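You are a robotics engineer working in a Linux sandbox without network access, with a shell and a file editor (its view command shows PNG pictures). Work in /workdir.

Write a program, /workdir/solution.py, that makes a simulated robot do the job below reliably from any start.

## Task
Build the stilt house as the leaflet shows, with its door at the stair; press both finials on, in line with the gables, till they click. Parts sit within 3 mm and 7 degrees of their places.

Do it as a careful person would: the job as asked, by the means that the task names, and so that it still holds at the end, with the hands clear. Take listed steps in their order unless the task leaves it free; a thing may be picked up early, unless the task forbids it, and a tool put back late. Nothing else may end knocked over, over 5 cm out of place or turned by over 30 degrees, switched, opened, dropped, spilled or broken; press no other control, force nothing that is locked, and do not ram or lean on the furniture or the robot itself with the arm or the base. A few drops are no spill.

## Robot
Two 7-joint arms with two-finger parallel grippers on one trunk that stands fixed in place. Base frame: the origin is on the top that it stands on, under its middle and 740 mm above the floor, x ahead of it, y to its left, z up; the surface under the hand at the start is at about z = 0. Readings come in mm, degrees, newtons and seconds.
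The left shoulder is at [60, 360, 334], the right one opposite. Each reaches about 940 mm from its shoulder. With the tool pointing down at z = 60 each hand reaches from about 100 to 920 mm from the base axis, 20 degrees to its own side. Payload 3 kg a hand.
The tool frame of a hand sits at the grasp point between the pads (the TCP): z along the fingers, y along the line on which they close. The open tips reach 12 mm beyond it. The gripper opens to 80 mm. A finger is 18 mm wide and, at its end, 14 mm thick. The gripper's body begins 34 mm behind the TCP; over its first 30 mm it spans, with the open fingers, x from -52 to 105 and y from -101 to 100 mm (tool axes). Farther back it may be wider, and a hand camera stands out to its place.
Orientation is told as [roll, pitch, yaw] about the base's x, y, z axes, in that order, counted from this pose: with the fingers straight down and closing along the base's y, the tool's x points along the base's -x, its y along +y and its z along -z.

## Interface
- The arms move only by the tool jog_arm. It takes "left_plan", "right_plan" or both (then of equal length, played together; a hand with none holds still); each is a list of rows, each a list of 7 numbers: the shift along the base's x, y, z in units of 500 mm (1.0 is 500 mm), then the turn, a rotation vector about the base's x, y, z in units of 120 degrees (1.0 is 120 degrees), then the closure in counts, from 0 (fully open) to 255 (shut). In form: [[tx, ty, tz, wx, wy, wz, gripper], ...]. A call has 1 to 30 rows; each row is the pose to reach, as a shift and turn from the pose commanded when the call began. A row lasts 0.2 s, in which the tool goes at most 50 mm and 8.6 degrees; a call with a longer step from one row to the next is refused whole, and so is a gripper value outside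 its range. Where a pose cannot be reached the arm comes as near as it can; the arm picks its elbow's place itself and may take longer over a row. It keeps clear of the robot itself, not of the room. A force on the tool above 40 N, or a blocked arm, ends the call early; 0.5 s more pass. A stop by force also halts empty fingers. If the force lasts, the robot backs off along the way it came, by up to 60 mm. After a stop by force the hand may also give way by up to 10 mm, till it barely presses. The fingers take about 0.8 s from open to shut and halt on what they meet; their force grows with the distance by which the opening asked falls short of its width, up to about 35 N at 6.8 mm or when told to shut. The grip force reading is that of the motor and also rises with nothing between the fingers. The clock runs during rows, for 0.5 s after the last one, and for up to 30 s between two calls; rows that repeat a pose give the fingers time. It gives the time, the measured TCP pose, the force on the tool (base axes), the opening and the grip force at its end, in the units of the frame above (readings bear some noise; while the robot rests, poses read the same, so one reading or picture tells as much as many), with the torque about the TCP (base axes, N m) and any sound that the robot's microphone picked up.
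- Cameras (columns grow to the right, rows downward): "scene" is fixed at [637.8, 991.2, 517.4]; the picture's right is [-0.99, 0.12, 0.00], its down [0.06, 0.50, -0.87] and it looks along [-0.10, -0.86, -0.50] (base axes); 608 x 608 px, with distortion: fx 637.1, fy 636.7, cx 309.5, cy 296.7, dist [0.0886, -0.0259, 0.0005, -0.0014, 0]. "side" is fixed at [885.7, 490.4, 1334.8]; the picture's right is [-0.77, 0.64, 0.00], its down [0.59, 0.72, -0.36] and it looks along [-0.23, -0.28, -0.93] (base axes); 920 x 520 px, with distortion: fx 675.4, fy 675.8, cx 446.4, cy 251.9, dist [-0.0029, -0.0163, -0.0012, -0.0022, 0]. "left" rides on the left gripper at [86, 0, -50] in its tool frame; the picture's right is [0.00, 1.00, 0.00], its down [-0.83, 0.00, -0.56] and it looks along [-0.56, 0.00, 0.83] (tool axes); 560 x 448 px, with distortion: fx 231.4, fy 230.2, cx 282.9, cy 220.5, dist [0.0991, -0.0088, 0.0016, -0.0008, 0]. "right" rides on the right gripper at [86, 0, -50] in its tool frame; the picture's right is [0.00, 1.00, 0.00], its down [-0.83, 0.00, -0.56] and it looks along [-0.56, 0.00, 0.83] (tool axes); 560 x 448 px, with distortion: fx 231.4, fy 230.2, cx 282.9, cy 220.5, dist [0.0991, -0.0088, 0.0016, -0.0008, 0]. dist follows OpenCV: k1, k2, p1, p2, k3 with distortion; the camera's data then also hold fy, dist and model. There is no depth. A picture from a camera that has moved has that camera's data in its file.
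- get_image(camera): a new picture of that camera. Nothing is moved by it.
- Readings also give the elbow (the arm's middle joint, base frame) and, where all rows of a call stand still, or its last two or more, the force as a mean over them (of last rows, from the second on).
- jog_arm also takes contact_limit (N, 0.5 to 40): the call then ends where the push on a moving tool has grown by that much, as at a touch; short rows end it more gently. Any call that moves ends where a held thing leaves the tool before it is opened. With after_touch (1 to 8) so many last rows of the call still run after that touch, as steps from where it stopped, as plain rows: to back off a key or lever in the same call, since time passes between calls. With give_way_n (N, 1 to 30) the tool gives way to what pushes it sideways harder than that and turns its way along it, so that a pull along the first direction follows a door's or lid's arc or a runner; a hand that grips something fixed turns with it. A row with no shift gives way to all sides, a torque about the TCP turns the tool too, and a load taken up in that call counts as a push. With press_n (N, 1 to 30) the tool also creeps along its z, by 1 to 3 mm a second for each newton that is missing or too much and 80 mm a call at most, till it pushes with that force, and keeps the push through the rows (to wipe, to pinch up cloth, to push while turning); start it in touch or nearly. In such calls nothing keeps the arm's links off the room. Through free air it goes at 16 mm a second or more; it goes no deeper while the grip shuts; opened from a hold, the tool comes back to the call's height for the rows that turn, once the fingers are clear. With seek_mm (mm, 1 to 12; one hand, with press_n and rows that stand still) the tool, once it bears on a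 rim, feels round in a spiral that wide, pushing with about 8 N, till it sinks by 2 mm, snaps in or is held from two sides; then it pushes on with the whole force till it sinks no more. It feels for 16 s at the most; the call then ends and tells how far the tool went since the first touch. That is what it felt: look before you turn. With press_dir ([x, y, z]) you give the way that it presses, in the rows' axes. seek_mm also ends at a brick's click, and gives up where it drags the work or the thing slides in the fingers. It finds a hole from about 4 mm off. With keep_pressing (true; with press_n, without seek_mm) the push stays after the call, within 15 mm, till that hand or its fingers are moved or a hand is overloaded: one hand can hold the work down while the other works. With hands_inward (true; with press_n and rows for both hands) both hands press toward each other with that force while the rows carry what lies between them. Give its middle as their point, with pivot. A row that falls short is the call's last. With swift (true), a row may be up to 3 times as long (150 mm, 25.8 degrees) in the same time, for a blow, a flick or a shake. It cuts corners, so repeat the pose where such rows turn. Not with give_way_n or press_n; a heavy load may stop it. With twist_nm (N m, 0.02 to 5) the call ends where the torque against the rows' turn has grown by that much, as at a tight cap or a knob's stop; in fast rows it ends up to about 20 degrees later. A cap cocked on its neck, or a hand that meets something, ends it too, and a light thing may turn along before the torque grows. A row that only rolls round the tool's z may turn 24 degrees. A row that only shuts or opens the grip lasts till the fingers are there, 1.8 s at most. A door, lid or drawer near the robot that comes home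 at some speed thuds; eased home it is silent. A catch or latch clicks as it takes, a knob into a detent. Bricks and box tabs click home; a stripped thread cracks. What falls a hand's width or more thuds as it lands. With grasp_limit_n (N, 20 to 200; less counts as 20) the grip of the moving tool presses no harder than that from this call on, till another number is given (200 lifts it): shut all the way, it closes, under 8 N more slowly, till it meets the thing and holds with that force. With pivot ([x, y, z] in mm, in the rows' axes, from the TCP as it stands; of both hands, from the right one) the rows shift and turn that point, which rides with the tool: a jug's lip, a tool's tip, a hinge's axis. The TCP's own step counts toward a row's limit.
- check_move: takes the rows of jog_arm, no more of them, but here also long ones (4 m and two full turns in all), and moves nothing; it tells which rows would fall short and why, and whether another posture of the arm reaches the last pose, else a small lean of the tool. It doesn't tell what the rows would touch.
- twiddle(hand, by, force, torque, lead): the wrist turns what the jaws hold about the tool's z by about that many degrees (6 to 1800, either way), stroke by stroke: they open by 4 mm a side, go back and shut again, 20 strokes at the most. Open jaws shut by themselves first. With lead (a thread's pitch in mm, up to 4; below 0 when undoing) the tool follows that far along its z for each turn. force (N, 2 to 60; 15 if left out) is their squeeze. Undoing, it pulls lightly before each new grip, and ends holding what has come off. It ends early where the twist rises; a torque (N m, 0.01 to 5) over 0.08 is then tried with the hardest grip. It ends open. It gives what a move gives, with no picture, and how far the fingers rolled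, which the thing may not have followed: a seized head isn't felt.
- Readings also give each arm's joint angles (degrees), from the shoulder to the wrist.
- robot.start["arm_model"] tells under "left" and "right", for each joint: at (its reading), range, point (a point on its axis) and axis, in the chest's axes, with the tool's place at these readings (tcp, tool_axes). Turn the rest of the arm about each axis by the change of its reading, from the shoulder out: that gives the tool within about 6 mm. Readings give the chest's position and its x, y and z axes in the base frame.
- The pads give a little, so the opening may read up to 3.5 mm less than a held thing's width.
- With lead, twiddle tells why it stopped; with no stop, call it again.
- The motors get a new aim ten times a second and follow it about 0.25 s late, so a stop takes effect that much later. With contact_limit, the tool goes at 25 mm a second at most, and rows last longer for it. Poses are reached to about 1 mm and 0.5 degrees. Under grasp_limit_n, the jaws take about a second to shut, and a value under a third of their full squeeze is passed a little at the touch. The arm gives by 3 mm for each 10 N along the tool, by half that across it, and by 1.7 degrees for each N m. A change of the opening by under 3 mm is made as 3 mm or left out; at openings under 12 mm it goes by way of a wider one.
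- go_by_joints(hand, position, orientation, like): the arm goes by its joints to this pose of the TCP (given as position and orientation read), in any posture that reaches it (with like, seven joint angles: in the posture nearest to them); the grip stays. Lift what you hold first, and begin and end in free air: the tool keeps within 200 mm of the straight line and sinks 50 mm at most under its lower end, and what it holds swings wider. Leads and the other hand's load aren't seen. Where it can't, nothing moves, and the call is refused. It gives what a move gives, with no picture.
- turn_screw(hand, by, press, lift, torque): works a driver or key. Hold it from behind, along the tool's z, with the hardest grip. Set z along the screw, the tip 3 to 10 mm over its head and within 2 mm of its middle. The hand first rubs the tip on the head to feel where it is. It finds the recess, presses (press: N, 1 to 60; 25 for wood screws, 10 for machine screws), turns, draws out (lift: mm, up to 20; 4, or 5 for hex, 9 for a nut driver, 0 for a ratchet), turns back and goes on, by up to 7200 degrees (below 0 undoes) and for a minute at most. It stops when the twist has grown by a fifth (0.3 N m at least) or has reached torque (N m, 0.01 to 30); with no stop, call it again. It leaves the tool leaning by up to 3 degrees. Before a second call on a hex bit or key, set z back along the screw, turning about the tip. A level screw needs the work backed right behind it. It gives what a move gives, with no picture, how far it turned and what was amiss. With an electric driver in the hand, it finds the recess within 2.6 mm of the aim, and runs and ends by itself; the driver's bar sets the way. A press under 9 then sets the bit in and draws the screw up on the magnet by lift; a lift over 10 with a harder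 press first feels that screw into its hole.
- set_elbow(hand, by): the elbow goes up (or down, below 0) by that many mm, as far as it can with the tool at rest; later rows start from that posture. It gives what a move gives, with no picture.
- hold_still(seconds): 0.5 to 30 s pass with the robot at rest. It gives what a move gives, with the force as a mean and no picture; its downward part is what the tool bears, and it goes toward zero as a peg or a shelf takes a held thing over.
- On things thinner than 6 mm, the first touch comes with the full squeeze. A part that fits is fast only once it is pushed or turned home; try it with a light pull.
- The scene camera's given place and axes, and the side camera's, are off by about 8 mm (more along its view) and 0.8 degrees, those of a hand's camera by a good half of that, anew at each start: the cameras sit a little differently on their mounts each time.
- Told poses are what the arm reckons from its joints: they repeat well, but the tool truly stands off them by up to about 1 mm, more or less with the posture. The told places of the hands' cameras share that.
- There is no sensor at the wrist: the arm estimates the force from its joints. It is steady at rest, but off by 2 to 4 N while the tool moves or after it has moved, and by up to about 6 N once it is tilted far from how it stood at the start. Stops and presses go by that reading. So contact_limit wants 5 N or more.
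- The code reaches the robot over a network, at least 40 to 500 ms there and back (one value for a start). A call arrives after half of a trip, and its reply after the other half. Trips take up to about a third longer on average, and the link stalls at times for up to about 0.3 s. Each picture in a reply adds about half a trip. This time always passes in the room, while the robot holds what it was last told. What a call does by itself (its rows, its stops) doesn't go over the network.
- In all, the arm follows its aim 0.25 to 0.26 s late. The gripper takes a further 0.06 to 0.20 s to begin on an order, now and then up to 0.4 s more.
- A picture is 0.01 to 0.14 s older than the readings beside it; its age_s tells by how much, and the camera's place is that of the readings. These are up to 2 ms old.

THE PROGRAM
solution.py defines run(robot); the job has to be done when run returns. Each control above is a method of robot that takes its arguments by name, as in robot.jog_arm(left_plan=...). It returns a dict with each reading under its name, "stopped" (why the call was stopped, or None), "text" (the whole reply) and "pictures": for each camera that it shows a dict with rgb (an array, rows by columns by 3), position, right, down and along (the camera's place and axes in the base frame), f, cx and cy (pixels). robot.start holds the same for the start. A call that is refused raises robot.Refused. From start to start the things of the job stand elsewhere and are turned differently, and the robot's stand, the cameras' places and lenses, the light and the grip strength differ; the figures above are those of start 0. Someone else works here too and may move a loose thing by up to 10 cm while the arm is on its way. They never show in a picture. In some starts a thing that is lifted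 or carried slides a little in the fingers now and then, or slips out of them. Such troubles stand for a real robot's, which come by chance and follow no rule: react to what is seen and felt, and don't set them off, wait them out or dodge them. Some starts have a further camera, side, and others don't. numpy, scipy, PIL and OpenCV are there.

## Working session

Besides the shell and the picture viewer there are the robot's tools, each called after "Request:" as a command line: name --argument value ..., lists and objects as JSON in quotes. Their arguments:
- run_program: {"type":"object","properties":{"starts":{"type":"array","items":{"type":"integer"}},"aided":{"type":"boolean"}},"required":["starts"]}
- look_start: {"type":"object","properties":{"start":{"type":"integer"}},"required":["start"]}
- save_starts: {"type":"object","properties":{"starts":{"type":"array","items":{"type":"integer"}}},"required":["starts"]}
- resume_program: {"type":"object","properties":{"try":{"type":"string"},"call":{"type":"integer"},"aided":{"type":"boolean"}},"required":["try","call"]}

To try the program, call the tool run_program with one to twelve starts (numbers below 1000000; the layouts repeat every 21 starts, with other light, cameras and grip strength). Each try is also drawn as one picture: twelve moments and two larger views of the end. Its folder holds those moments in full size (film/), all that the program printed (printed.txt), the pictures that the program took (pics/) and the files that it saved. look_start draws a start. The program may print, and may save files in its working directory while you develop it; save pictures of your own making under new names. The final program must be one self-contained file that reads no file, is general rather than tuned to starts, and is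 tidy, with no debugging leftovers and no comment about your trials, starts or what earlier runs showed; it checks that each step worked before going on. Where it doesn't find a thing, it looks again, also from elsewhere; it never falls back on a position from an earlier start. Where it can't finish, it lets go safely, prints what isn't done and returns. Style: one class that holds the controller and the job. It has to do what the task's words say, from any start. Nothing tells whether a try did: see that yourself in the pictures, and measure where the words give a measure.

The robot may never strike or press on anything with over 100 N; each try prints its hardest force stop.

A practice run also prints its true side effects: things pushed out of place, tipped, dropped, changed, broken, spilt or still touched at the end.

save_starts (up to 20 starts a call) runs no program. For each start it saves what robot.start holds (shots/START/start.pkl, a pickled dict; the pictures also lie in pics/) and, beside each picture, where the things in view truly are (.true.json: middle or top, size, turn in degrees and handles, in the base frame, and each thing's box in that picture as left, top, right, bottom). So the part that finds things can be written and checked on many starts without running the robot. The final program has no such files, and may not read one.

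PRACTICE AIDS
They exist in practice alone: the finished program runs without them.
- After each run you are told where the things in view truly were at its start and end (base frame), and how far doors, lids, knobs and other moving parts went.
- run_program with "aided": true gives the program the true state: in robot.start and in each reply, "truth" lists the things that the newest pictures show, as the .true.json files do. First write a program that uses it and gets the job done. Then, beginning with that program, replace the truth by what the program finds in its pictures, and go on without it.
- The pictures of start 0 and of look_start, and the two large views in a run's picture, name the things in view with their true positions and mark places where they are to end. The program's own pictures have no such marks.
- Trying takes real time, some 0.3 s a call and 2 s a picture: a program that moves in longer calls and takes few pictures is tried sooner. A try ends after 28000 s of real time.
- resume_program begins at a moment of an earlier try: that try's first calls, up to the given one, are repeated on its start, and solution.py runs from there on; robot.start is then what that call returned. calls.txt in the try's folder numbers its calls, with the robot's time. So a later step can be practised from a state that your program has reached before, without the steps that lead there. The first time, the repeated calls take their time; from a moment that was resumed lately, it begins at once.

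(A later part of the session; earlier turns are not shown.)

```bash
cd /workdir; sed -n 1,215p src/p2_shapes.py
```

```text
    # ------------------------------------------------------------------ the parts' shapes

    def make_shape(self, solids, paint, lines=(), step=1.5, symmetry=1, hooks=(), **facts):
        """Samples the edges and the skin of a union of convex solids.

        paint names the colour at a point with a normal; lines are outlines on the faces,
        each with its face's normal; hooks are the places of windows along x. The facts are kept
        with the shape: its main colour, and its pinches. A pinch is a point, the line along which
        the fingers close on it, the width there, how far the tool may stay back, and any extra cost.
        """
        hulls = [ConvexHull(corners) for corners in solids]
        planes = [np.unique(hull.equations.round(4), axis=0) for hull in hulls]
        edges, skin = [], []
        for index, hull in enumerate(hulls):
            others = planes[:index] + planes[index + 1:]
            edges.append(self.outer_edges(hull, others, step))
            skin.append(self.outer_skin(hull, others, 2 * step))
        for outline, normal in lines:
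            ends = np.roll(outline, -1, axis=0) if len(outline) > 2 else outline[1:]
            edges += [self.edge_samples(a, b, normal, normal, step) for a, b in zip(outline, ends)]
        edges, skin = (self.random.permutation(np.vstack(rows)) for rows in (edges, skin))
        colours = np.array([self.COLOURS.index(paint(row[:3], row[3:])) for row in skin])
        painted = np.nonzero(colours)[0]
        ranks = [np.count_nonzero(colours[:k] == colours[k]) for k in painted]
        spots = painted[np.argsort(ranks, kind="stable")]
        corners = np.vstack(solids)
        low, high = corners.min(axis=0), corners.max(axis=0)
        return Record(planes=planes, edges=edges, skin=skin[spots], colours=colours[spots], corners=corners,
                      cloud=np.float32(np.vstack([corners, edges[:, :3], skin[:, :3]]).T.copy()),
                      middle=(low + high) / 2, half=(high - low) / 2, radius=norm(high - low) / 2,
                      step=step, hooks=hooks, grasps=None, grasp_step=10, round=symmetry > 4,
                      twins=[self.spun(360 * k / symmetry) for k in range(symmetry)], **facts)

    def edge_samples(self, start, end, normal, other_normal, step):
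        """Rows of point, direction and the normals of the two faces that meet there."""
        count = max(1, round(norm(end - start) / step))
        points = start + np.outer((np.arange(count) + 0.5) / count, end - start)
        rest = np.concatenate([self.unit(end - start), normal, other_normal])
        return np.hstack([points, np.tile(rest, (count, 1))])

    def covered(self, solids, points):
        """Which points lie within any of the solids."""
        return np.any([self.depth_in(planes, points) > 0 for planes in solids]
                      + [np.zeros(len(points), bool)], axis=0)

    def outer_edges(self, hull, others, step):
        """A solid's edges, without those that are buried or where a face goes on flat."""
        normals, rows = hull.equations[:, :3], []
        for face, neighbours in enumerate(hull.neighbors):
            for corner, other in enumerate(neighbours):
                if other > face and normals[face] @ normals[other] < 0.9999:
                    start, end = hull.points[np.delete(hull.simplices[face], corner)]
                    rows.append(self.edge_samples(start, end, normals[face], normals[other], step))
        rows = np.vstack(rows)
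        points, first, second = rows[:, :3], rows[:, 6:9], rows[:, 9:]
        keep = ~(self.covered(others, points + 0.2 * first)
                 & self.covered(others, points + 0.2 * second))
        for face, other in ((first, second), (second, first)):
            beyond = points + 0.5 * self.unit(other - face * (face * other).sum(1)[:, None])
            keep &= (self.covered(others, beyond + 0.1 * face)
                     | ~self.covered(others, beyond - 0.1 * face))
        return rows[keep]

    def some_faces(self, hull, count):
        """Faces of a solid, drawn by lot in keeping with their sizes."""
        triangles = hull.points[hull.simplices]
        areas = norm(np.cross(*(triangles[:, k] - triangles[:, 0] for k in (1, 2))), axis=1)
        return self.random.choice(len(areas), count, p=areas / areas.sum())

    def outer_skin(self, hull, others, step):
        """Rows of point and normal, strewn over the free faces of a solid."""
        faces = self.some_faces(hull, int(hull.area / step ** 2))
        shares = self.random.dirichlet((1, 1, 1), len(faces))
        points = np.einsum("nk,nkd->nd", shares, hull.points[hull.simplices[faces]])
        normals = hull.equations[faces, :3]
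        return np.hstack([points, normals])[~self.covered(others, points + 0.2 * normals)]

    def make_shapes(self):
        return {"board": self.board_shape(), "stilt": self.stilt_shape(),
                "floor": self.floor_shape(), "window wall": self.wall_shape(door=False),
                "door wall": self.wall_shape(door=True), "gable": self.gable_shape(),
                "jar": self.jar_shape(), "stair": self.stair_shape(), "roof": self.roof_shape(),
                "finial": self.finial_shape(), "leaflet": self.leaflet_shape(),
                "stilt rack": self.rack_shape(178, 30, 18), "wall rack": self.rack_shape(197, 104, 16)}

    def rack_shape(self, length, width, height):
        solids = [self.prism(self.rectangle(0, 0, length, width), 4, height),
                  self.prism(self.rectangle(0, 0, length + 20, width + 20), 0, 4)]
        return self.make_shape(solids, lambda *_: "pale", step=2)

    def on_top(self, outlines, height, up=1.0):
        """Lines on a level face."""
        return [(self.on_plane(outline, height), np.array([0, 0, up])) for outline in outlines]

    def on_both_faces(self, outlines):
        """Lines on both faces of a wall or a gable."""
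        return [(self.on_plane(outline, 2.5 * side, 1), np.array([0, side, 0.0]))
                for outline in outlines for side in (-1, 1)]

    def board_shape(self):
        holes = [self.rectangle(x, y, 12.4, 12.4) for x in (-44, 44) for y in (2, 44)]
        yard = self.oval(15.3, -60.9, (53.3, 30.5), 48)
        marks = [self.rectangle(0, -53.5, 33, 55), self.oval(47, -62, 10.4, 24)]
        marks += [np.array(pair) for pair in zip(yard, np.roll(yard, -1, axis=0))
                  if abs(pair[0][0] + pair[1][0]) > 36 or pair[0][1] < -60]

        def paint(point, normal):
            if normal[2] < 0.5:
                return "any"
            in_yard = norm((point[:2] - (15.3, -60.9)) / (53.3, 30.5)) < 1
            return "pale" if in_yard else "green"

        return self.make_shape([self.prism(self.rounded(190, 190, 11.6), 0, 18)], paint,
                               self.on_top(holes + marks, 18), step=3, colour="green")

    def stilt_shape(self):
        solids = [self.prism(self.rectangle(0, 0, 11.8, 11.8), 0, 60),
                  self.turned([(3.4, 60), (3.4, 68), (1.7, 71)])]
        return self.make_shape(solids, lambda point, _: "brown" if point[2] < 60.1 else "any",
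                               colour="brown", symmetry=4, pinches=[
                                   ((0, 0, z), axis, 12, (0, 7, 11, 15)) for z in (50, 40, 25, 10)
                                   for axis in np.eye(3)[:2]]
                               + [((x, y, 35.5), (0, 0, 1), 71, (7, 10))
                                  for x, y in [(0, 0), *self.oval(0, 0, 6, 4)]])

    def floor_shape(self):
        signs = list(itertools.product((-1, 1), repeat=2))
        holes = [self.oval(44 * x, 21 * y, 3.7, 12) for x, y in signs]
        holes += [self.rectangle(34 * x, 35.5 * y, 20.4, 5.4) for x, y in signs]
        holes += [self.rectangle(x, 0, 5.4, 36.4) for x in (-59.5, 59.5)]
        solids = [self.prism(self.rounded(142, 96, 3), 0, 8),
                  self.prism(self.rectangle(0, 0, 55.8, 5.8), 8, 36)]
        return self.make_shape(
            solids, lambda point, normal: "tan" if abs(normal[2]) > 0.5 and point[2] < 9 else "any",
            self.on_top(holes, 8) + self.on_top(holes, 0, -1), step=2.5, colour="tan", symmetry=2,
            pinches=[((x, 0, 24), (0, 1, 0), 6, (0, 5)) for x in (0, -15, 15)]
            + [((x, 42 * side, 4), (0, 0, 1), 8, (0,), self.FAIR_COST)
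               for x in (0, -62, 62) for side in (-1, 1)])

    def windows(self, places):
        return [self.rectangle(x, 28, *size) for x in places for size in ((22.5, 26.6), (16, 20))]

    def wall_shape(self, door):
        places = (-36, 36) if door else (-36, 0, 36)
        outlines = self.windows(places) + [[(-56, 45.6), (56, 45.6)]]
        boards = [self.rectangle(0, 25, 111.8, 50)]
        if door:
            outlines += [[(x, 0), (x, 42)] for x in (-15.2, 15.2)] + [[(-15, 42), (15, 42)]]
            boards = [self.rectangle(x, 25, 43.9, 50) for x in (-33.95, 33.95)]
            boards.append(self.rectangle(0, 44.5, 24, 11))
        boards += [self.rectangle(x, -4, 20, 8) for x in (-34, 34)]

        def paint(point, normal):
            x, _, z = point
            framed = min(abs(x - place) for place in places) < 12 and abs(z - 28) < 14
            framed |= door and abs(x) < 16
            return "any" if framed or abs(normal[1]) < 0.5 or not 0 < z < 45 else "teal"

        by_faces = [(x, 42) for x in (0, -18, 18, -45, 45)] + [(x, 4) for x in (-45, 45)]
        by_edges = [(-34, 21, 58), (34, 21, 58), (-56, 25, 50), (56, 25, 50),
                    (0, 44.5, 11) if door else (0, 25, 50)]
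        return self.make_shape([self.prism(board, -2.5, 2.5, 1) for board in boards], paint,
                               self.on_both_faces(outlines), step=2, colour="teal", symmetry=2, hooks=places,
                               pinches=[((x, 0, z), (0, 1, 0), 5, (0,)) for x, z in by_faces]
                               + [((x, 0, z), (0, 0, 1), width, self.SHALLOW) for x, z, width in by_edges])

    def gable_shape(self):
        outline = [(-38.9, 0), (38.9, 0), (38.9, 50), (3, 93), (-3, 93), (-38.9, 50)]
        boards = [outline, self.rectangle(0, -4, 36, 8)]
        outlines = self.windows([0]) + [[(-39, 46.8), (39, 46.8)], [(-36, 52), (36, 52)]]

        def paint(point, normal):
            x, _, z = point
            framed = abs(x) < 12 and abs(z - 28) < 14
            return "any" if framed or abs(normal[1]) < 0.5 or not 0 < z < 46 else "yellow"

        return self.make_shape([self.prism(board, -2.5, 2.5, 1) for board in boards], paint,
                               self.on_both_faces(outlines), step=2, colour="yellow", symmetry=2, hooks=[0],
                               pinches=[((x, 0, z), (0, 1, 0), 5, (0,))
                                        for x, z in ((0, 70), (0, 78), (0, 87), (-28, 45), (28, 45), (0, 4))]
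                               + [((0, 0, -11.5), (1, 0, 0), 36, self.SHALLOW)])

    def jar_shape(self):
        profiles = ([(9.6, 0), (9.6, 5)], [(9.6, 5), (14.5, 16), (14.5, 23.5), (9.1, 30)],
                    [(9.1, 30), (10.6, 33)])
        return self.make_shape([self.turned(profile) for profile in profiles],
                               lambda _, normal: "clay" if abs(normal[2]) < 0.9 else "any",
                               self.on_top([self.oval(0, 0, 8)], 33), colour="clay", symmetry=24,
                               pinches=[((0, 0, 20), (x, y, 0), 29, (0, 5, 8))
                                        for x, y in self.oval(0, 0, 1, 24)[:12]]
                               + [((0, 0, 16.5), (0, 0, 1), 33, (3,))])

    def stair_shape(self):
        heights = 15 + 10.5 * np.arange(5)
        solids = [self.prism(self.rectangle(0, 10.8 * (k - 2), 32, 10.8), 0, height)
                  for k, height in enumerate(heights)]
        return self.make_shape(solids, lambda _, normal: "grey" if normal[1] > -0.5 else "any",
                               colour="grey", pinches=[((0, y, z), (1, 0, 0), 32, (0, 6))
                                                       for y, z in ((8, 36), (0, 28), (16, 46))]
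                               + [((0, 11, 17), (1, 0, 0), 32, (0, 6), 30),
                                  ((0, 0, 10), (0, 1, 0), 54, (10, 16)),
                                  ((0, 21.6, 28.5), (0, 0, 1), 57, (0, 10))])

    def roof_shape(self):
        solids = [self.prism([(-8, 60.8), (8, 60.8), (8, 82), (-8, 82)], -71, 71, 0)]
        for side in (-1, 1):
            slope = [(59.1 * side, 0), (53.9 * side, 0), (0, 64.1), (0, 70.3)]
            solids += [self.prism(slope, -71, 71, 0),
                       self.turned([(3, 82), (3, 88), (1.8, 90)], 57 * side)]

        def paint(point, normal):
            return "red" if point[2] < 82.1 and normal[2] > -0.1 else "any"

        return self.make_shape(solids, paint, step=2.5, colour="red", symmetry=2,
                               pinches=[((x, 0, 76), (0, 1, 0), 16, (0, 4)) for x in (0, -20, 20)]
```

```bash
cd /workdir; sed -n 215,252p src/p2_shapes.py; cat src/p1_geometry.py | grep -n "def " ; sed -n 1,40p dev/rp.py | cut -c1-220; python3 - <<'E'
import cv2,glob,numpy as np,os
fs=sorted(glob.glob('runs/053_start232/pics/*.png'))[-8:]
ims=[]
for f in fs:
    im=cv2.imread(f)[60:380,100:460]; cv2.putText(im,os.path.basename(f),(5,20),0,0.6,(0,0,255),2); ims.append(im)
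g=np.vstack([np.hstack(ims[i:i+4]) for i in range(0,8,4)])
os.remove('v/a.png'); cv2.imwrite('v/a.png',g)
E
```

```text
                               pinches=[((x, 0, 76), (0, 1, 0), 16, (0, 4)) for x in (0, -20, 20)]
                               + [((x, 48 * side, 10), (0, 0.766 * side, 0.643), 4, (0,))
                                  for x in (0, -60, 60) for side in (-1, 1)])

    def finial_shape(self):
        solids = [self.prism(self.rectangle(0, 0, 16, 16), 0, 12)]
        for side in (-1, 1):
            along = np.array([side * np.sin(np.radians(35.5)), np.cos(np.radians(35.5))])
            across = np.array([along[1], -along[0]])
            arm = [(0, 17.6) + along * a + across * b for a in (-8.5, 18.85) for b in (-2.25, 2.25)]
            solids.append(self.prism(arm, -2, 2, 0))
        slants = [np.array([0, np.cos(angle), side * np.sin(angle)])
                  for angle in np.radians((22, 32, 42)) for side in (-1, 1)]
        socket = (self.on_plane(self.oval(0, 0, 3.15, 12), 0), np.array([0, 0, -1.0]))
        return self.make_shape(solids, lambda *_: "yellow", [socket], step=1, colour="yellow",
                               symmetry=2, pinches=[((0, 0, z), axis, 16, (3, 6, 9, 12))
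                                                    for z in (9, 11) for axis in np.eye(3)[:2]]
                               + [((0, 0, 17.1), (0, 0, 1), 34.3, (6, 9, 12))]
                               + [((0, 0, 6), axis, abs(axis) @ (0, 16, 12), (7, 10), self.FAIR_COST)
                                  for axis in slants])

    def leaflet_shape(self):
        solids = [self.prism([(-96, 0), (96, 0), (-55, 264), (-60, 264)], -210, 210, 1)]
        face = self.pose((96, 0, 0), (0, -29.8, 0)) @ self.pose(turn=(69.3, 69.3, 69.3))
        prints = [("red", 127, 56, 24), ("red", -25, 64, 12), ("red", 153, 149, 10),
                  ("green", -150, 228, 16), ("green", -50, 208, 14), ("green", -152, 116, 14),
                  ("green", 50, 206, 12), ("green", 152, 204, 10)]

        def paint(point, normal):
            place = self.carry(inv(face), point)[:2]
            gap, colour = min((norm(place - (x, y)) - size, tint) for tint, x, y, size in prints)
            facing = normal @ face[:3, 2] > 0.9
            return colour if facing and gap < 0 else "grey" if facing and gap > 40 else "any"

        outlines = [self.rectangle(127, 47.5, 68, 69), self.rectangle(127.5, 56.5, 53, 43)]
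        lines = [(self.carry(face, self.on_plane(outline, 0)), face[:3, 2]) for outline in outlines]
        return self.make_shape(solids, paint, lines, step=4, colour="red")

4:    def pose(place=(0, 0, 0), turn=(0, 0, 0)):
14:    def carry(pose, points):
19:    def difference(start, end):
25:    def unit(vectors):
29:    def lean(pose, axis=(0, 0, 1)):
33:    def moved(self, pose, shift=(0, 0, 0), turn=(0, 0, 0)):
39:    def raised(self, pose, height):
42:    def spun(self, yaw):
46:    def rectangle(x, y, width, height):
50:    def oval(x, y, radii, corners=16):
54:    def rounded(self, width, height, radius):
60:    def on_plane(outline, level, axis=2):
63:    def prism(self, outline, low, high, axis=2):
66:    def turned(self, profile, x=0, y=0):
71:    def depth_in(planes, points):
"""offline access to recorded tries"""
from off import *
def records(run):
    run=glob.glob(f'/workdir/runs/{run}*')[0] if not run.startswith('/') else run
    f=open(run+'/replay.pkl','rb'); R=[]; SN=[]
    while True:
        try: r=pickle.load(f)
        except Exception: break
        (SN if r[0]=='snap' else R).append(r)
    return run,R,SN
def decode(rep):
    rep=dict(rep); rep['pictures']={k:dict(p,rgb=cv2.imdecode(p['rgb'],1)) for k,p in rep['pictures'].items()}; return rep
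def from_state(st,start):
    b=B(NS(start=start))
    b.things=[NS(**dict(t,shape=b.shapes[t['kind']])) for t in st['things']]; b.board=([t for t in b.things if t.kind=='board']+[None])[0]
    for h,a in b.arms.items():
        vars(a).update(st['arms'][h])
        if isinstance(a.load,int): a.load=b.things[a.load]
    return b
def views_between(b,R,lo,hi):
    V={}
    for n in range(lo,hi+1):
        name,kw,rep=R[n]
        if name=='get_image': V[n]=b.make_view(b.arms[kw['camera']],decode(rep)['pictures'][kw['camera']])
        elif 'left_position' in rep: b.note_readings(rep)
    return V
def snap(R,sn):
    """sn: a snap record -> builder, views, subject things"""
    _,tag,st=sn; b=from_state(st,st.get('start') or START(R)); V=[]
    for d in st['views']:
        pic=decode(R[d['call']][2])['pictures'][d['arm']]
        V.append(NS(**dict(d,arm=b.arms[d['arm']],maps=None,focus=np.array([pic['f'],pic['fy']]),centre=np.array([pic['cx'],pic['cy']]),image=cv2.GaussianBlur(pic['rgb'].astype(np.float32),(0,0),0.5))))
    return b,V,[b.things[i] if isinstance(i,int) else NS(**dict(i,shape=b.shapes[i['kind']])) for i in st['subjects']]
def START(R):
    return R[0][2] if 'arm_model' in R[0][2] else pickle.load(open('/workdir/shots/0/start.pkl','rb'))
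def table_of(s, st):
    if isinstance(st.get('table'), tuple): return st['table']
    E = st['table']; P = np.mgrid[0:900:5, -700:900:5].reshape(2, -1).T; P = P[(P @ E[:, :2].T + E[:, 2]).max(1) < 0]
    P = np.vstack([P] + [s.carry(t.pose, t.shape.corners)[:, :2] for t in s.things if not t.astray]); return P.min(0), np.minimum(P.max(0), (750, 900))
def from_cp(path):
```

View /workdir/v/a.png

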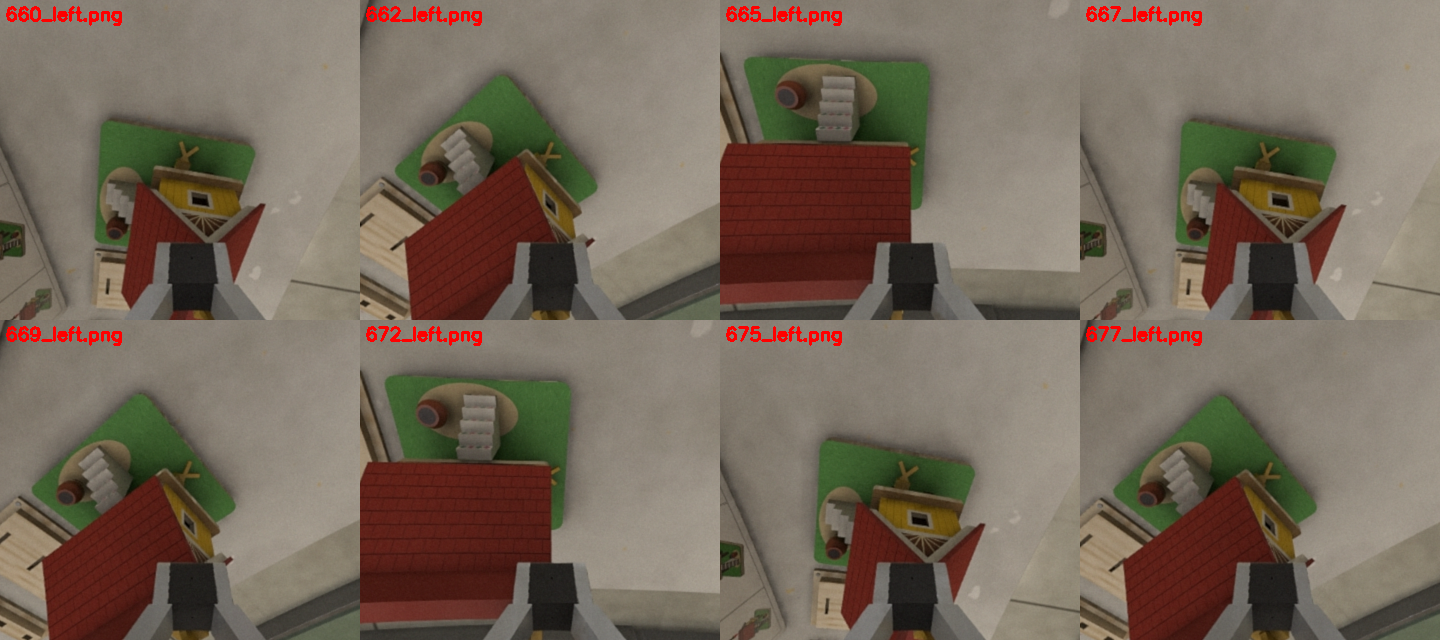

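```bash
cd /workdir/dev; cat > t35.py <<'E'
"""share of small parts fallen on the board beside the built house that some hand can lift"""
import sys; sys.path.insert(0,'/workdir/dev')
from fake import *
import os
KIND_=os.environ.get('KIND','finial')
def built(s,kind):
    b=layout(s); b.seats=b.make_seats(); used=[]
    last=[k for k,x in enumerate(b.seats) if x.kind==kind][-1]
    for seat in b.seats[:last]:
        t=b.without(b.of_kind(seat.kind),used)[0]; t.pose=b.home(seat); t.seat=seat; used.append(t)
    for a in b.arms.values():
        st=b.stance(a,b.pose((480,np.sign(a.points[0,1])*440,320))@b.TOOL_DOWN); a.tool,a.joints=st.tool,st.joints
    t=b.without(b.of_kind(kind),used)[0]; t.astray=True
    return b,t
RESTS={'finial':[(0,90,0),(-99,0,0),(0,90,0),(-99,0,0),(0,0,0)],'jar':[(0,0,0),(90,0,0),(114,0,0),(180,0,0)],'stair':[(0,0,0),(0,90,0),(-90,0,0),(135.8,0,0)]}
def sample(b,t,rng):
    while True:
        k=rng.integers(len(RESTS[t.kind])); T=b.spun(rng.uniform(0,360))@b.pose(turn=RESTS[t.kind][k]); p=rng.uniform(-88,88,2)
        if abs(p[0])<52 and abs(p[1]-23)<36: continue
        q=b.changed(t,pose=T); T=b.moved(T,(*(b.carry(b.board.pose,np.array([*p,0]))[:2]-b.middle(q)[:2]),18-b.lowest(q)))
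        P=b.carry(b.raised(T,.5),t.shape.cloud.T)
        if not any(b.within(o,P).any() for o in b.standing(t)): return T,k,p
def go(s):
    b,t=built(s,KIND_); rng=np.random.default_rng(s); out=[]
    for n in range(int(os.environ.get('N',6))):
        t.pose,k,p=sample(b,t,rng); t0=time.time()
        plan=b.can_lift(t)
        out.append((s,n,k,p,plan and (plan.arm.name[0],round(plan.grasp.width,1),plan.grasp.rough,round(b.lean(plan.pick.low.tool,(0,0,-1)))),time.time()-t0))
    return out
if __name__=='__main__':
    from multiprocessing import Pool
    with Pool(2) as P: R=sum(P.map(go,[int(x) for x in sys.argv[2:]] or range(21),1),[])
    pickle.dump(R,open(sys.argv[1],'wb'))
    out=lambda p:max(abs(p[0])-71,abs(p[1]-23)-59)
    for lo,hi in ((-30,-10),(-10,0),(0,10),(10,60)):
        Q=[r for r in R if lo<=out(r[3])<hi]; print(lo,hi,sum(bool(r[4]) for r in Q),'/',len(Q),'rough',sum(bool(r[4] and r[4][2]) for r in Q))
    print('cpu',np.mean([r[5] for r in R]).round(1),max(r[5] for r in R))
E
export OMP_NUM_THREADS=1 OPENBLAS_NUM_THREADS=1; time N=6 timeout 570 python t35.py /tmp/u0.pkl
```

```text
-30 -10 8 / 21 rough 8
-10 0 14 / 31 rough 12
0 10 15 / 27 rough 11
10 60 43 / 47 rough 25
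cpu 1.5 3.6057467460632324
real	1m42.944s
user	3m17.346s
sys	0m0.166s
```

```bash
cd /workdir/dev; cat > t36.py <<'E'
"""brute-force bound: any pinch with a real bite on a finial beside the house"""
from t35 import *
from collections import Counter
def brute(b,t,rng,n=60000):
    P=b.points(t); low=b.lowest(t); boxes=b.hand_boxes(10)
    yaw,lean,roll=rng.uniform(0,360,n),rng.uniform(-35,78,n),rng.uniform(-25,25,n)*rng.integers(0,2,n)
    Z=np.zeros(n); T=b.pose(turn=np.c_[Z,Z,yaw])@b.pose(turn=np.c_[Z,lean,Z])@b.pose(turn=np.c_[roll,Z,Z])@b.TOOL_DOWN
    pts=P[rng.integers(len(P),size=n)]; off=np.c_[np.sign(lean)*rng.uniform(0,6,n)*-1,Z,rng.uniform(6,9,n)]
    T[:,:3,3]=pts-np.einsum('nij,nj->ni',T[:,:3,:3],off)
    ok=(b.least(boxes[:2],T,2)>low+0.5)&(b.least(boxes[2:],T,2)>2.5); G=[]; things=b.standing(t)
    for tool,l,r in zip(T[ok],lean[ok],roll[ok]):
        if len(G)>400: break
        x,y,z=b.carry(inv(tool),P).T; bet=y[(abs(x)<10)&(z<13)]; lo,hi=bet.min(),bet.max(); tool=tool@b.pose((0,(lo+hi)/2,0))
        if b.hand_gap(tool,hi-lo+5,things,3)>2: G.append(NS(tool=inv(t.pose)@tool,width=hi-lo,rough=True,cost=0,l=l,r=r))
    return G
def go(s):
    b,t=built(s,KIND_); rng=np.random.default_rng(s); out=[]; R=pickle.load(open(sys.argv[1],'rb'))
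    for n in range(6):
        t.pose,k,p=sample(b,t,rng)
        if [r for r in R if r[:2]==(s,n)][0][4]: continue
        G=brute(b,t,np.random.default_rng(0),12000); plan=G and b.plan_move(t,[t.pose],G)
        d=b.middle(t)[:2]-b.carry(b.board.pose,np.array([0,23,0]))[:2]
        print(s,n,'rest',k,'out %.0f'%max(abs(p[0])-71,abs(p[1]-23)-59),'p',p.round().astype(int),'dir %.0f'%np.degrees(np.arctan2(d[1],d[0])),'room',len(G),plan and 'OK %s w%.0f l%.0f r%.0f'%(plan.arm.name[0],plan.grasp.width,plan.grasp.l,plan.grasp.r) or '',flush=True)
if __name__=='__main__':
    from multiprocessing import Pool
    with Pool(2) as P: P.map(go,range(21),1)
E
export OMP_NUM_THREADS=1 OPENBLAS_NUM_THREADS=1; time timeout 570 python t36.py /tmp/u0.pkl
```

```text
1 4 rest 4 out -20 p [25 62] dir -33 room 20 
0 1 rest 3 out 2 p [73 19] dir -165 room 84 OK r w20 l-35 r-17
1 5 rest 1 out -11 p [60  2] dir -111 room 1 
0 2 rest 4 out 6 p [77 56] dir -139 room 102 OK l w9 l52 r23
2 1 rest 2 out -9 p [-55 -27] dir 45 room 17 OK l w17 l46 r-23
0 3 rest 3 out -7 p [64  7] dir -176 room 19 
2 2 rest 2 out -4 p [ 48 -32] dir 134 room 1 
2 4 rest 0 out -10 p [61 25] dir -175 room 0 
2 5 rest 2 out -18 p [16 64] dir -109 room 0 
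3 0 rest 1 out -3 p [-68 -19] dir -64 room 58 OK r w26 l67 r13
4 3 rest 2 out -6 p [-65   0] dir -171 room 1 
3 2 rest 0 out -13 p [-33  69] dir -151 room 26 
5 0 rest 4 out -20 p [-21 -16] dir -28 room 0 
3 3 rest 3 out -13 p [58 28] dir 89 room 6 OK l w37 l73 r0
5 2 rest 0 out 1 p [-11  83] dir -169 room 59 
5 3 rest 4 out 6 p [-77  10] dir -80 room 15 OK r w7 l61 r-14
3 4 rest 3 out -1 p [-70  62] dir -125 room 218 OK l w19 l54 r10
5 4 rest 4 out 6 p [-77  32] dir -96 room 14 OK l w6 l60 r13
7 4 rest 0 out -9 p [-6 73] dir 160 room 2 
8 3 rest 0 out -17 p [-19 -19] dir 119 room 0 
5 5 rest 1 out -12 p [-48  70] dir -134 room 81 
9 2 rest 4 out 3 p [ 42 -39] dir 40 room 4 
10 0 rest 4 out -7 p [-64  33] dir 165 room 0 
10 2 rest 4 out -9 p [-62  43] dir 156 room 0 
11 3 rest 1 out -11 p [-52  71] dir 142 room 1 OK l w34 l70 r20
11 4 rest 0 out 17 p [-82 -53] dir -133 room 12 OK r w21 l1 r15
10 3 rest 4 out 12 p [ 72 -48] dir -51 room 243 OK l w5 l33 r0
12 4 rest 2 out -16 p [-55  30] dir 90 room 0 
10 5 rest 0 out 8 p [-61 -44] dir -138 room 17 OK l w25 l58 r-8
13 2 rest 0 out 2 p [-73 -11] dir -67 room 6 OK l w22 l39 r15
12 5 rest 4 out -17 p [26 65] dir -25 room 46 
13 4 rest 2 out -5 p [-66  18] dir -88 room 0 
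14 5 rest 4 out 3 p [ 29 -39] dir -62 room 0 
15 1 rest 3 out -9 p [-62  39] dir 171 room 0 
16 2 rest 4 out -10 p [-61  34] dir -0 room 15 
15 4 rest 0 out 7 p [ 78 -30] dir -29 room 127 OK l w21 l-28 r15
17 3 rest 2 out -8 p [-8 74] dir -96 room 0 
16 4 rest 1 out -21 p [ 47 -15] dir 151 room 0 
18 0 rest 4 out 37 p [-39 -73] dir -109 room 237 OK r w26 l-23 r-0
16 5 rest 4 out 4 p [-75  40] dir -3 room 86 OK l w16 l61 r0
18 1 rest 3 out -3 p [-66 -33] dir -137 room 3 OK l w6 l38 r-25
19 4 rest 3 out -6 p [-65  58] dir 163 room 6 
18 3 rest 3 out 16 p [-87  74] dir 152 room 1 
20 0 rest 4 out -4 p [-67   4] dir -84 room 15 OK r w7 l65 r16
20 3 rest 0 out 1 p [-72  -6] dir -78 room 12 OK r w18 l59 r-0
18 5 rest 3 out -5 p [ 66 -30] dir -36 room 68 OK l w33 l30 r-23
real	1m11.499s
user	2m20.079s
sys	0m0.104s
```

```bash
cd /workdir/dev; sed -n 1,45p ../src/p1_geometry.py; cat ed.py; grep -n "def points" -A8 ../src/*.py; grep -n "rough" ../src/*.py | cut -c1-150
```

```text
    # ------------------------------------------------------------------ geometry

    @staticmethod
    def pose(place=(0, 0, 0), turn=(0, 0, 0)):
        """The pose with this place and this rotation vector; both may be stacks."""
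        place, turn = np.broadcast_arrays(np.asarray(place, float), np.asarray(turn, float))
        result = np.zeros(place.shape[:-1] + (4, 4))
        result[..., :3, :3] = Rotation.from_rotvec(np.radians(turn)).as_matrix()
        result[..., :3, 3] = place
        result[..., 3, 3] = 1
        return result

    @staticmethod
    def carry(pose, points):
        """Points of a pose's own frame in the outer frame."""
        return points @ pose[:3, :3].T + pose[:3, 3]

    @staticmethod
    def difference(start, end):
        """The shift and the rotation vector that lead from one pose to another."""
        turn = cv2.Rodrigues(end[:3, :3] @ start[:3, :3].T)[0].ravel()
        return end[:3, 3] - start[:3, 3], np.degrees(turn)

    @staticmethod
    def unit(vectors):
        return vectors / (norm(vectors, axis=-1, keepdims=True) + 1e-9)

    @staticmethod
    def lean(pose, axis=(0, 0, 1)):
        """The angle between a pose's z and an axis."""
        return np.degrees(np.arccos(np.clip(pose[..., :3, 2] @ axis, -1, 1)))

    def moved(self, pose, shift=(0, 0, 0), turn=(0, 0, 0)):
        """A pose turned about its own origin and shifted, both in the outer axes."""
        result = self.pose(turn=turn) @ pose
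        result[..., :3, 3] = pose[..., :3, 3] + shift
        return result

    def raised(self, pose, height):
        return self.moved(pose, (0, 0, height))

    def spun(self, yaw):
        return self.pose(turn=(0, 0, yaw))

    @staticmethod
def sub(f,a,b):
    import glob
    f=glob.glob(f'/workdir/src/{f}*')[0] if '/' not in f else f
    s=open(f).read(); assert s.count(a)==1,(f,a,s.count(a)); open(f,'w').write(s.replace(a,b))
def method(f,name,new):
    """replaces a whole method (or deletes it)"""
    import glob,re
    f=glob.glob(f'/workdir/src/{f}*')[0]; s=open(f).read()
    m=re.search(r'(    @staticmethod\n)?    def '+name+r'\(.*?(?=\n    (def |@|# ---)|\n\ndef |\Z)',s,re.S); assert m,name
    new=new.strip('\n'); open(f,'w').write(s[:m.start()]+(new+'\n'+s[m.end():] if new else s[m.end()+1:]))
../src/p5_views.py:115:    def points(self, thing, stride=1):
../src/p5_views.py-116-        """Points all over a thing; with a stride, only every so many of them."""
../src/p5_views.py-117-        return self.carry(thing.pose, thing.shape.cloud.T[::stride])
../src/p5_views.py-118-
../src/p5_views.py-119-    def within(self, thing, points):
../src/p5_views.py-120-        """Which points lie within a thing."""
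../src/p5_views.py-121-        return self.covered(thing.shape.planes, self.carry(inv(thing.pose), points))
../src/p5_views.py-122-
../src/p5_views.py-123-    def travelled(self, thing, start):
../src/p4_motion.py:4:        """The rows that lead a tool from where it stands through these poses."""
../src/p4_motion.py:32:        """Leads a tool through poses. Tells whether it went to their end without a stop."""
../src/p7_room.py:134:        """Stances a row apart on a clear way through corners, resting at each; or None."""
../src/p7_room.py:214:        """Poses a row apart that lead a tool through these. A part is carried at a gentle pace."""
../src/p8_plan.py:35:                        shape.grasps.append(Record(tool=tool, width=width, rough=False, cost=cost))
../src/p8_plan.py:38:    def rough_grasps(self, thing):
../src/p8_plan.py:53:                                     width=high - low, rough=True, cost=3 * (high - low) + back ** 2))
../src/p90_stock.py:78:    def calibrate_roughly(self, views):
../src/p90_stock.py:106:        self.calibrate_roughly(views)
../src/p91_handle.py:39:        """Leads open fingers through poses onto a part and shuts them. Tells whether they hold it."""
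../src/p91_handle.py:44:            if max(0 if grasp.rough else grasp.width - 4.5, 1.5) < arm.opening < grasp.width + 3:
../src/p91_handle.py:45:                arm.load, arm.askew = thing, grasp.rough
../src/p91_handle.py:47:                arm.width = grasp.width if grasp.rough else min(grasp.width, arm.opening + 1.5)
../src/p91_handle.py:319:        grasps = [Record(tool=twin @ cross, width=4, rough=False, cost=0) for twin in finial.shape.twins]
../src/p92_job.py:56:        return self.plan_move(thing, [thing.pose], self.grasps(thing.shape) + self.rough_grasps(thing))
../src/p92_job.py:131:        elif thing.astray and (plan := self.plan_aside(thing, thing.pose, grasps=self.rough_grasps(thing))):
```

```bash
cd /workdir/dev; cat > /tmp/e1.py <<'E'
from ed import *
method('p8','rough_grasps','''
    def rough_grasps(self, thing):
        """Grips on a small part as it lies, drawn by lot from all sides. The pads may turn it as they shut.

        A grip is the better, the farther within their rims and the more nearly opposite they meet it.
        """
        if thing.shape.radius >= self.SMALL:
            return []
        points, boxes, grasps = self.points(thing), self.hand_boxes(10), []
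        draws = self.random.uniform((-25, -40, 0, -6.5, 0, 2), (25, 75, 360, 6.5, 0, 9.5), (30000, 6))
        turns = Rotation.from_euler("xyz", draws[:, :3], degrees=True).as_rotvec(degrees=True)
        tools = (self.pose(self.random.choice(points, len(draws)), turns) @ self.TOOL_DOWN
                 @ self.pose(-draws[:, 3:]))
        above = (self.least(boxes[:2], tools, 2) > self.lowest(thing)) & (self.least(boxes[2:], tools, 2) > 2)
        for tool in tools[above]:
            seen = self.carry(inv(tool), points)
            seen = seen[(abs(seen[:, 0]) < 10) & (seen[:, 2] < 13)]
            low, high = seen[:, 1].min(), seen[:, 1].max()
            touches = [seen[abs(seen[:, 1] - side) < 0.8, ::2] for side in (low, high)]
            bite = min(np.minimum(9 - abs(each[:, 0]), 12 - each[:, 1]).max() for each in touches)
            skew = cdist(*touches).min() / (high - low + 2)
            if bite > 1.5 and skew < 0.6:
                grasps.append(Record(tool=inv(thing.pose) @ tool @ self.pose((0, (low + high) / 2, 0)),
                                     width=high - low, rough=True,
                                     cost=40 + 25 * max(0, 5 - bite) + 200 * skew))
        return grasps
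''')
E
PYTHONPATH=. python /tmp/e1.py; export OMP_NUM_THREADS=1 OPENBLAS_NUM_THREADS=1; time N=6 timeout 570 python t35.py /tmp/u1.pkl; python - <<'E'
import pickle
A,B=[pickle.load(open(f'/tmp/u{k}.pkl','rb')) for k in (0,1)]
print('lost',[(a[0],a[1],a[4]) for a,b in zip(A,B) if a[4] and not b[4]])
print('won',len([1 for a,b in zip(A,B) if b[4] and not a[4]]))
E
```

```text
-30 -10 10 / 21 rough 10
-10 0 17 / 31 rough 17
0 10 23 / 27 rough 22
10 60 46 / 47 rough 41
cpu 2.6 7.003009557723999
lost [(1, 2, ('l', np.float64(32.5), True, 68))]
won 17
real	2m52.246s
user	5m32.003s
sys	0m0.356s
```

```bash
cd /workdir; tail -2 runs/053_start232/calls.txt; cat /tmp/m1.py; cat dev/build.sh; sed -n 1,62p src/p5_views.py
```

```text
623 1372.3 s go_by_joints
624 1375.4 s jog_arm
RESUME='043_start199/cp_392 041_start178/cp_452 032_start136/cp_394 035_start157/cp_415'
def MAIN(s):
    s.things += s.missing; s.missing = []; s.seats = s.make_seats(); s.seats[12].clicked = True
    for _ in range(3):
        if not s.occupant(s.seats[13]): s.work_on(s.seats[13])
#!/bin/bash
# build.sh final | dev ["extra python" | file]
cd /workdir
cat $(ls src/p*.py | LC_ALL=C sort) > solution.py
if [ "$1" != final ]; then cat dev/harness.py >> solution.py; if [ -f "$2" ]; then cat "$2" >> solution.py; else echo -e "$2" >> solution.py; fi; fi
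python -c "import solution"
    # ------------------------------------------------------------------ pictures

    def look(self, arm):
        return self.make_view(arm, self.robot.get_image(camera=arm.name)["pictures"][arm.name])

    def make_view(self, arm, picture):
        told = self.pose(picture["position"])
        axes = [picture[name] for name in ("right", "down", "along")]
        told[:3, :3] = Rotation.from_matrix(np.transpose(axes)).as_matrix()
        self.note_camera(arm, told)
        arm.view = Record(arm=arm, told=told, tool=arm.tool, offset=np.eye(4), play=0.0, maps=None,
                          image=cv2.GaussianBlur(picture["rgb"].astype(np.float32), (0, 0), 0.5),
                          focus=np.array([picture["f"], picture["fy"]]), lens=picture["dist"],
                          centre=np.array([picture["cx"], picture["cy"]]),
                          **self.shades(arm, self.other(arm)))
        return arm.view

    def shades(self, arm, other):
        """The robot's own parts that may hide things from an arm's camera."""
        balls = [self.link_balls(arm)[:7], self.link_balls(other), self.feet]
        hands = [(arm.tool, self.box_planes(self.hand_boxes(arm.opening)[:7])),
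                 (other.tool, self.box_planes(self.hand_boxes(other.opening)))]
        return {"balls": np.vstack(balls), "hands": hands}

    def imagined_view(self, arm, other):
        """The view, without its picture, that an arm would have with both arms standing so."""
        return self.changed(arm.view, told=arm.tool @ inv(arm.view.tool) @ arm.view.told,
                            offset=np.eye(4), **self.shades(arm, other))

    def note_camera(self, arm, camera):
        """Takes the tool's pose from that of its camera, which is told more exactly."""
        arm.sightings.append((arm.told, camera))
        system = [np.hstack([tool[:3, :3], np.eye(3)]) for tool, _ in arm.sightings[:10]]
        gaps = [seen[:3, 3] - tool[:3, 3] for tool, seen in arm.sightings[:10]]
        system += [np.diag([0.02] * 3 + [0.5] * 3)]
        gaps += [0.02 * self.CAMERA_PLACE, np.zeros(3)]
        mount = np.linalg.lstsq(np.vstack(system), np.concatenate(gaps), rcond=None)[0][:3]
        arm.bias = camera[:3, 3] - self.carry(arm.told, mount)
        arm.tool = self.moved(arm.told, arm.bias)

    @staticmethod
    def box_planes(boxes):
        normals = np.vstack([np.eye(3), -np.eye(3)])
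        return [np.column_stack([normals, np.concatenate([-high, low])]) for low, high in boxes]

    @staticmethod
    def camera(view):
        """The pose of a view's camera: as told, then righted for its mount and for this picture."""
        return view.told @ view.arm.eye @ view.offset

    @staticmethod
    def project(view, points):
        """Pixels of points in a camera's own frame; far outside for those out of its sight."""
        depth = np.maximum(points[..., 2], 1e-3)
        x, y = points[..., 0] / depth, points[..., 1] / depth
        square = np.minimum(x * x + y * y, 3)
        k1, k2, p1, p2, k3, fx, fy, cx, cy = np.r_[view.lens, view.focus, view.centre].tolist()
        stretch = 1 + square * (k1 + square * (k2 + square * k3)) + 2 * (p2 * x + p1 * y)
        columns = np.where(square < 3, (x * stretch + p2 * square) * fx + cx, -1e4)
        return np.stack([columns, (y * stretch + p1 * square) * fy + cy], axis=-1)

    @staticmethod
```

```bash
cd /workdir; cat > /tmp/m2.py <<'E'
RESUME='041_start190/cp_557'
def MAIN(s):
    s.things += s.missing; s.missing = []; s.seats = s.make_seats(); s.seats[12].clicked = s.seats[13].clicked = True
    for a in s.arms.values(): a.sightings = []; a.eye = np.eye(4); a.white = None; a.vain = []; s.look(a)
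    t, = [f for f in s.of_kind('finial') if not f.seat]; s.things = s.without(s.things, [t])
    views = s.look_over('right') + s.look_over('left'); s.calibrate_roughly(views)
    for a in s.arms.values(): s.park(a)
    s.calibrate(views, [x for x in s.things if x.kind != 'leaflet'], (4, 3, 2, 1.5, 1.5))
    s.things.append(t); s.miss(t); s.find_missing()
    for _ in range(8):
        if s.open_seats(): s.work_on(s.open_seats()[0])
E
dev/build.sh dev /tmp/m2.py
```

```text
(no output)
```

Request:
resume_program --try "053_start232" --call 624

```text
start 232: the program ran to its end; ended at 1744 s after 130 calls; force stops 0; side effects: none; picture: runs/055_start232/film.png
truly, at the start (base frame, mm): garden board middle [519.0, 75.0, 9.0], turned -91.0 degrees; stilt middle [592.0, -245.0, 42.0], turned 90.0 degrees; stilt middle [544.0, -245.0, 42.0], turned 90.0 degrees; stilt middle [496.0, -245.0, 42.0], turned 90.0 degrees; stilt middle [448.0, -245.0, 42.0], turned 90.0 degrees; house floor middle [644.0, 275.0, 18.0], turned -1.0 degrees; window wall middle [558.0, -110.0, 37.0], turned 90.0 degrees; door wall middle [613.0, -110.0, 37.0], turned 90.0 degrees; gable middle [503.0, -110.0, 58.0], turned 90.0 degrees; gable middle [448.0, -110.0, 58.0], turned 90.0 degrees; tiled stair middle [446.0, 569.0, 29.0], turned 52.0 degrees; model jar middle [324.0, 386.0, 17.0], turned -50.0 degrees; house roof middle [464.0, 355.0, 45.0], turned 79.0 degrees; crossed finial middle [638.0, 508.0, 8.0], turned 103.0 degrees; crossed finial middle [324.0, 461.0, 8.0], turned -37.0 degrees; leaflet middle [236.0, -10.0, 133.0], turned 104.0 degrees
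truly, at the end (base frame, mm): garden board middle [519.0, 75.0, 9.0], turned -91.0 degrees; stilt middle [520.0, 31.0, 42.0], turned -91.0 degrees; stilt middle [563.0, 118.0, 41.0], turned 89.0 degrees; stilt middle [562.0, 30.0, 42.0], turned 89.0 degrees; stilt middle [521.0, 119.0, 42.0], turned 89.0 degrees; house floor middle [542.0, 75.0, 84.0], turned -91.0 degrees; window wall middle [578.0, 74.0, 95.0], turned 89.0 degrees; door wall middle [507.0, 76.0, 95.0], turned 89.0 degrees; gable middle [543.0, 134.0, 116.0], turned 179.0 degrees; gable middle [541.0, 16.0, 116.0], turned -1.0 degrees; tiled stair middle [465.0, 76.0, 42.0], turned -91.0 degrees; model jar middle [456.0, 29.0, 30.0], turned 153.0 degrees; house roof middle [542.0, 76.0, 151.0], turned -91.0 degrees; crossed finial middle [543.0, 133.0, 205.0], turned 89.0 degrees; crossed finial middle [538.0, 142.0, 26.0], turned -120.0 degrees
Trying again: the finial is not felt where it was seen.
Trying again: the finial is not felt where it was seen.
Trying again: the finial cannot be gripped.
Trying again: the finial cannot be gripped.
Trying again: the finial is not felt where it was seen.
Trying again: the finial cannot be gripped.
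Trying again: the finial cannot be gripped.
FAIL the finial cannot be gripped
END clock 1744 cpu 170 real 353 calls 130
MISHAPS [('finial', 23)] OPEN ['finial']
```

```bash
cd /workdir; cut -c1-170 runs/055_start232/log.txt | head -70; ls runs/055_start232/*.pkl
```

```text
 [28] MISS finial by MAIN m0.66 at [549.6 150.   26.3] 
   find level=True 0.49 (array([530., 143.,  26.]), [0.2, 0.98, 0.01])
   find level=False 0.26 (array([532., 135.,  33.]), [0.0, 0.92, -0.38])
  [35] best place finial m0.49 views 3 [529.5 143.5  26.1] [0.2, 0.98, 0.01]
   find level=True 0.53 (array([529., 144.,  26.]), [0.2, 0.98, 0.01])
   find level=False 0.69 (array([529., 143.,  25.]), [0.14, 0.93, -0.35])
  [36] best place finial m0.69 views 3 [529.1 143.3  25.5] [0.14, 0.93, -0.35]
  check door 0.00/0 stil 0.00/0 stil 0.13/6 stil 0.04/2 floo 0.54/401 jar 0.49/76 stai 0.56/91 stil 0.00/0 gabl 0.63/478 gabl 0.00/0 wind 0.14/4 roof 0.79/827 boar 0.71/7
== finial 13 @call 36 t=1442
 plan left c669 w16.99156531990468 lean 73/73 open 37/33
 [39] confirm m0.67 [-1.3  0.7 -0.1] [-0.  -0.  -0.3]
 [44] MISS finial by lose m0.67 at [527.8 144.   25.4] 
Trying again: the finial is not felt where it was seen.
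   find level=True 0.49 (array([530., 140.,  26.]), [0.04, 0.94, -0.35])
   find level=False 0.49 (array([530., 141.,  27.]), [0.09, 0.91, -0.4])
  [53] best place finial m0.49 views 3 [530.2 140.5  25.6] [0.04, 0.94, -0.35]
   find level=True 0.49 (array([530., 141.,  26.]), [0.09, 0.93, -0.35])
   find level=False 0.37 (array([527., 141.,  30.]), [-0.4, 0.87, 0.29])
  [54] best place finial m0.52 views 3 [529.7 141.2  27.6] [0.04, 0.94, -0.33]
  check door 0.00/0 stil 0.00/0 stil 0.04/3 stil 0.00/0 floo 0.57/404 stai 0.67/463 stil 0.00/0 gabl 0.63/335 gabl 0.00/0 wind 0.00/0 roof 0.60/862 jar 0.46/309 boar 0.74
== finial 13 @call 54 t=1491
 plan left c786 w17.61436903259255 lean 74/74 open 26/24
 [58] confirm m0.53 [-0.4  0.   0. ] [0.  0.  2.2]
 [63] MISS finial by lose m0.53 at [528.7 141.2  27.7] 
Trying again: the finial is not felt where it was seen.
   find level=True 0.55 (array([539., 142.,  28.]), [0.08, 0.94, -0.33])
   find level=False 0.54 (array([539., 141.,  28.]), [0.05, 0.95, -0.3])
  [73] best place finial m0.55 views 3 [538.7 141.7  27.8] [0.08, 0.94, -0.33]
   find level=True 0.55 (array([538., 142.,  28.]), [0.09, 0.94, -0.33])
   find level=False 0.49 (array([539., 142.,  26.]), [0.07, 0.99, -0.12])
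  [75] best place finial m0.56 views 3 [538.6 141.9  28.4] [0.08, 0.94, -0.32]
  check door 0.00/0 stil 0.00/0 stil 0.03/2 stil 0.01/2 floo 0.62/380 stai 0.68/447 stil 0.00/0 gabl 0.67/333 gabl 0.00/0 wind 0.00/0 roof 0.66/810 jar 0.46/320 boar 0.76
== finial 13 @call 75 t=1544
 [75] MISS finial by lose m0.77 at [538.6 141.9  28.4] 
Trying again: the finial cannot be gripped.
   find level=True 0.55 (array([539., 142.,  28.]), [0.05, 0.95, -0.32])
   find level=False 0.37 (array([539., 142.,  26.]), [-0.01, 1.0, 0.04])
  [81] best place finial m0.56 views 3 [538.5 141.9  28.5] [0.07, 0.95, -0.32]
   find level=True 0.56 (array([539., 142.,  29.]), [0.05, 0.95, -0.32])
   find level=False 0.35 (array([539., 142.,  28.]), [-0.13, 0.98, 0.18])
  [83] best place finial m0.56 views 3 [538.8 141.9  28.6] [0.05, 0.95, -0.32]
  check door 0.00/0 stil 0.00/0 stil 0.05/3 stil 0.01/3 floo 0.69/347 stai 0.76/221 stil 0.00/0 gabl 0.62/502 gabl 0.00/0 wind 0.00/3 roof 0.70/809 jar 0.53/191 boar 0.75
== finial 13 @call 83 t=1584
 [83] MISS finial by lose m0.76 at [538.8 141.9  28.6] 
Trying again: the finial cannot be gripped.
   find level=True 0.55 (array([539., 142.,  29.]), [0.03, 0.95, -0.32])
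   find level=False 0.31 (array([539., 138.,  22.]), [-0.08, 1.0, 0.05])
  [90] best place finial m0.57 views 3 [538.7 141.9  28.2] [0.06, 0.95, -0.31]
   find level=True 0.56 (array([539., 142.,  28.]), [0.06, 0.95, -0.31])
   find level=False 0.00 None
  [92] best place finial m0.57 views 3 [538.7 141.9  28. ] [0.06, 0.95, -0.3]
  check door 0.00/0 stil 0.00/0 stil 0.04/3 stil 0.01/3 floo 0.64/348 stai 0.73/222 stil 0.00/0 gabl 0.66/503 gabl 0.00/0 wind 0.00/3 roof 0.70/867 jar 0.48/192 boar 0.74
== finial 13 @call 92 t=1620
 plan left c764 w16.373653447879065 lean 70/70 open 36/32
 [95] confirm m0.58 [-0.8  0.  -0. ] [ 0.  -0.   0.9]
 [100] MISS finial by lose m0.58 at [537.7 141.9  28. ] 
Trying again: the finial is not felt where it was seen.
   find level=True 0.56 (array([539., 142.,  28.]), [0.06, 0.95, -0.3])
   find level=False 0.36 (array([542., 141.,  23.]), [0.37, 0.92, -0.13])
  [110] best place finial m0.57 views 3 [538.7 141.9  28.5] [0.07, 0.95, -0.3]
   find level=True 0.58 (array([539., 142.,  29.]), [0.07, 0.95, -0.3])
   find level=False 0.37 (array([539., 141.,  32.]), [-0.27, 0.95, 0.15])
  [112] best place finial m0.58 views 3 [538.7 141.9  28.4] [0.08, 0.95, -0.3]
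  check door 0.00/0 stil 0.00/0 stil 0.05/3 stil 0.01/3 floo 0.67/348 stai 0.76/222 stil 0.00/0 gabl 0.66/503 gabl 0.00/0 wind 0.00/2 roof 0.71/893 jar 0.49/188 boar 0.76
== finial 13 @call 112 t=1672
 [112] MISS finial by lose m0.77 at [538.7 141.9  28.4] 
Trying again: the finial cannot be gripped.
   find level=True 0.56 (array([539., 142.,  28.]), [0.03, 0.96, -0.3])
   find level=False 0.35 (array([539., 143.,  31.]), [-0.11, 0.99, -0.02])
  [119] best place finial m0.57 views 3 [538.8 141.9  28.6] [0.07, 0.95, -0.29]
runs/055_start232/cp_100.pkl
runs/055_start232/cp_112.pkl
runs/055_start232/cp_121.pkl
runs/055_start232/cp_130.pkl
runs/055_start232/cp_28.pkl
runs/055_start232/cp_36.pkl
runs/055_start232/cp_44.pkl
runs/055_start232/cp_54.pkl
runs/055_start232/cp_63.pkl
runs/055_start232/cp_75.pkl
runs/055_start232/cp_83.pkl
runs/055_start232/cp_92.pkl
runs/055_start232/replay.pkl
```

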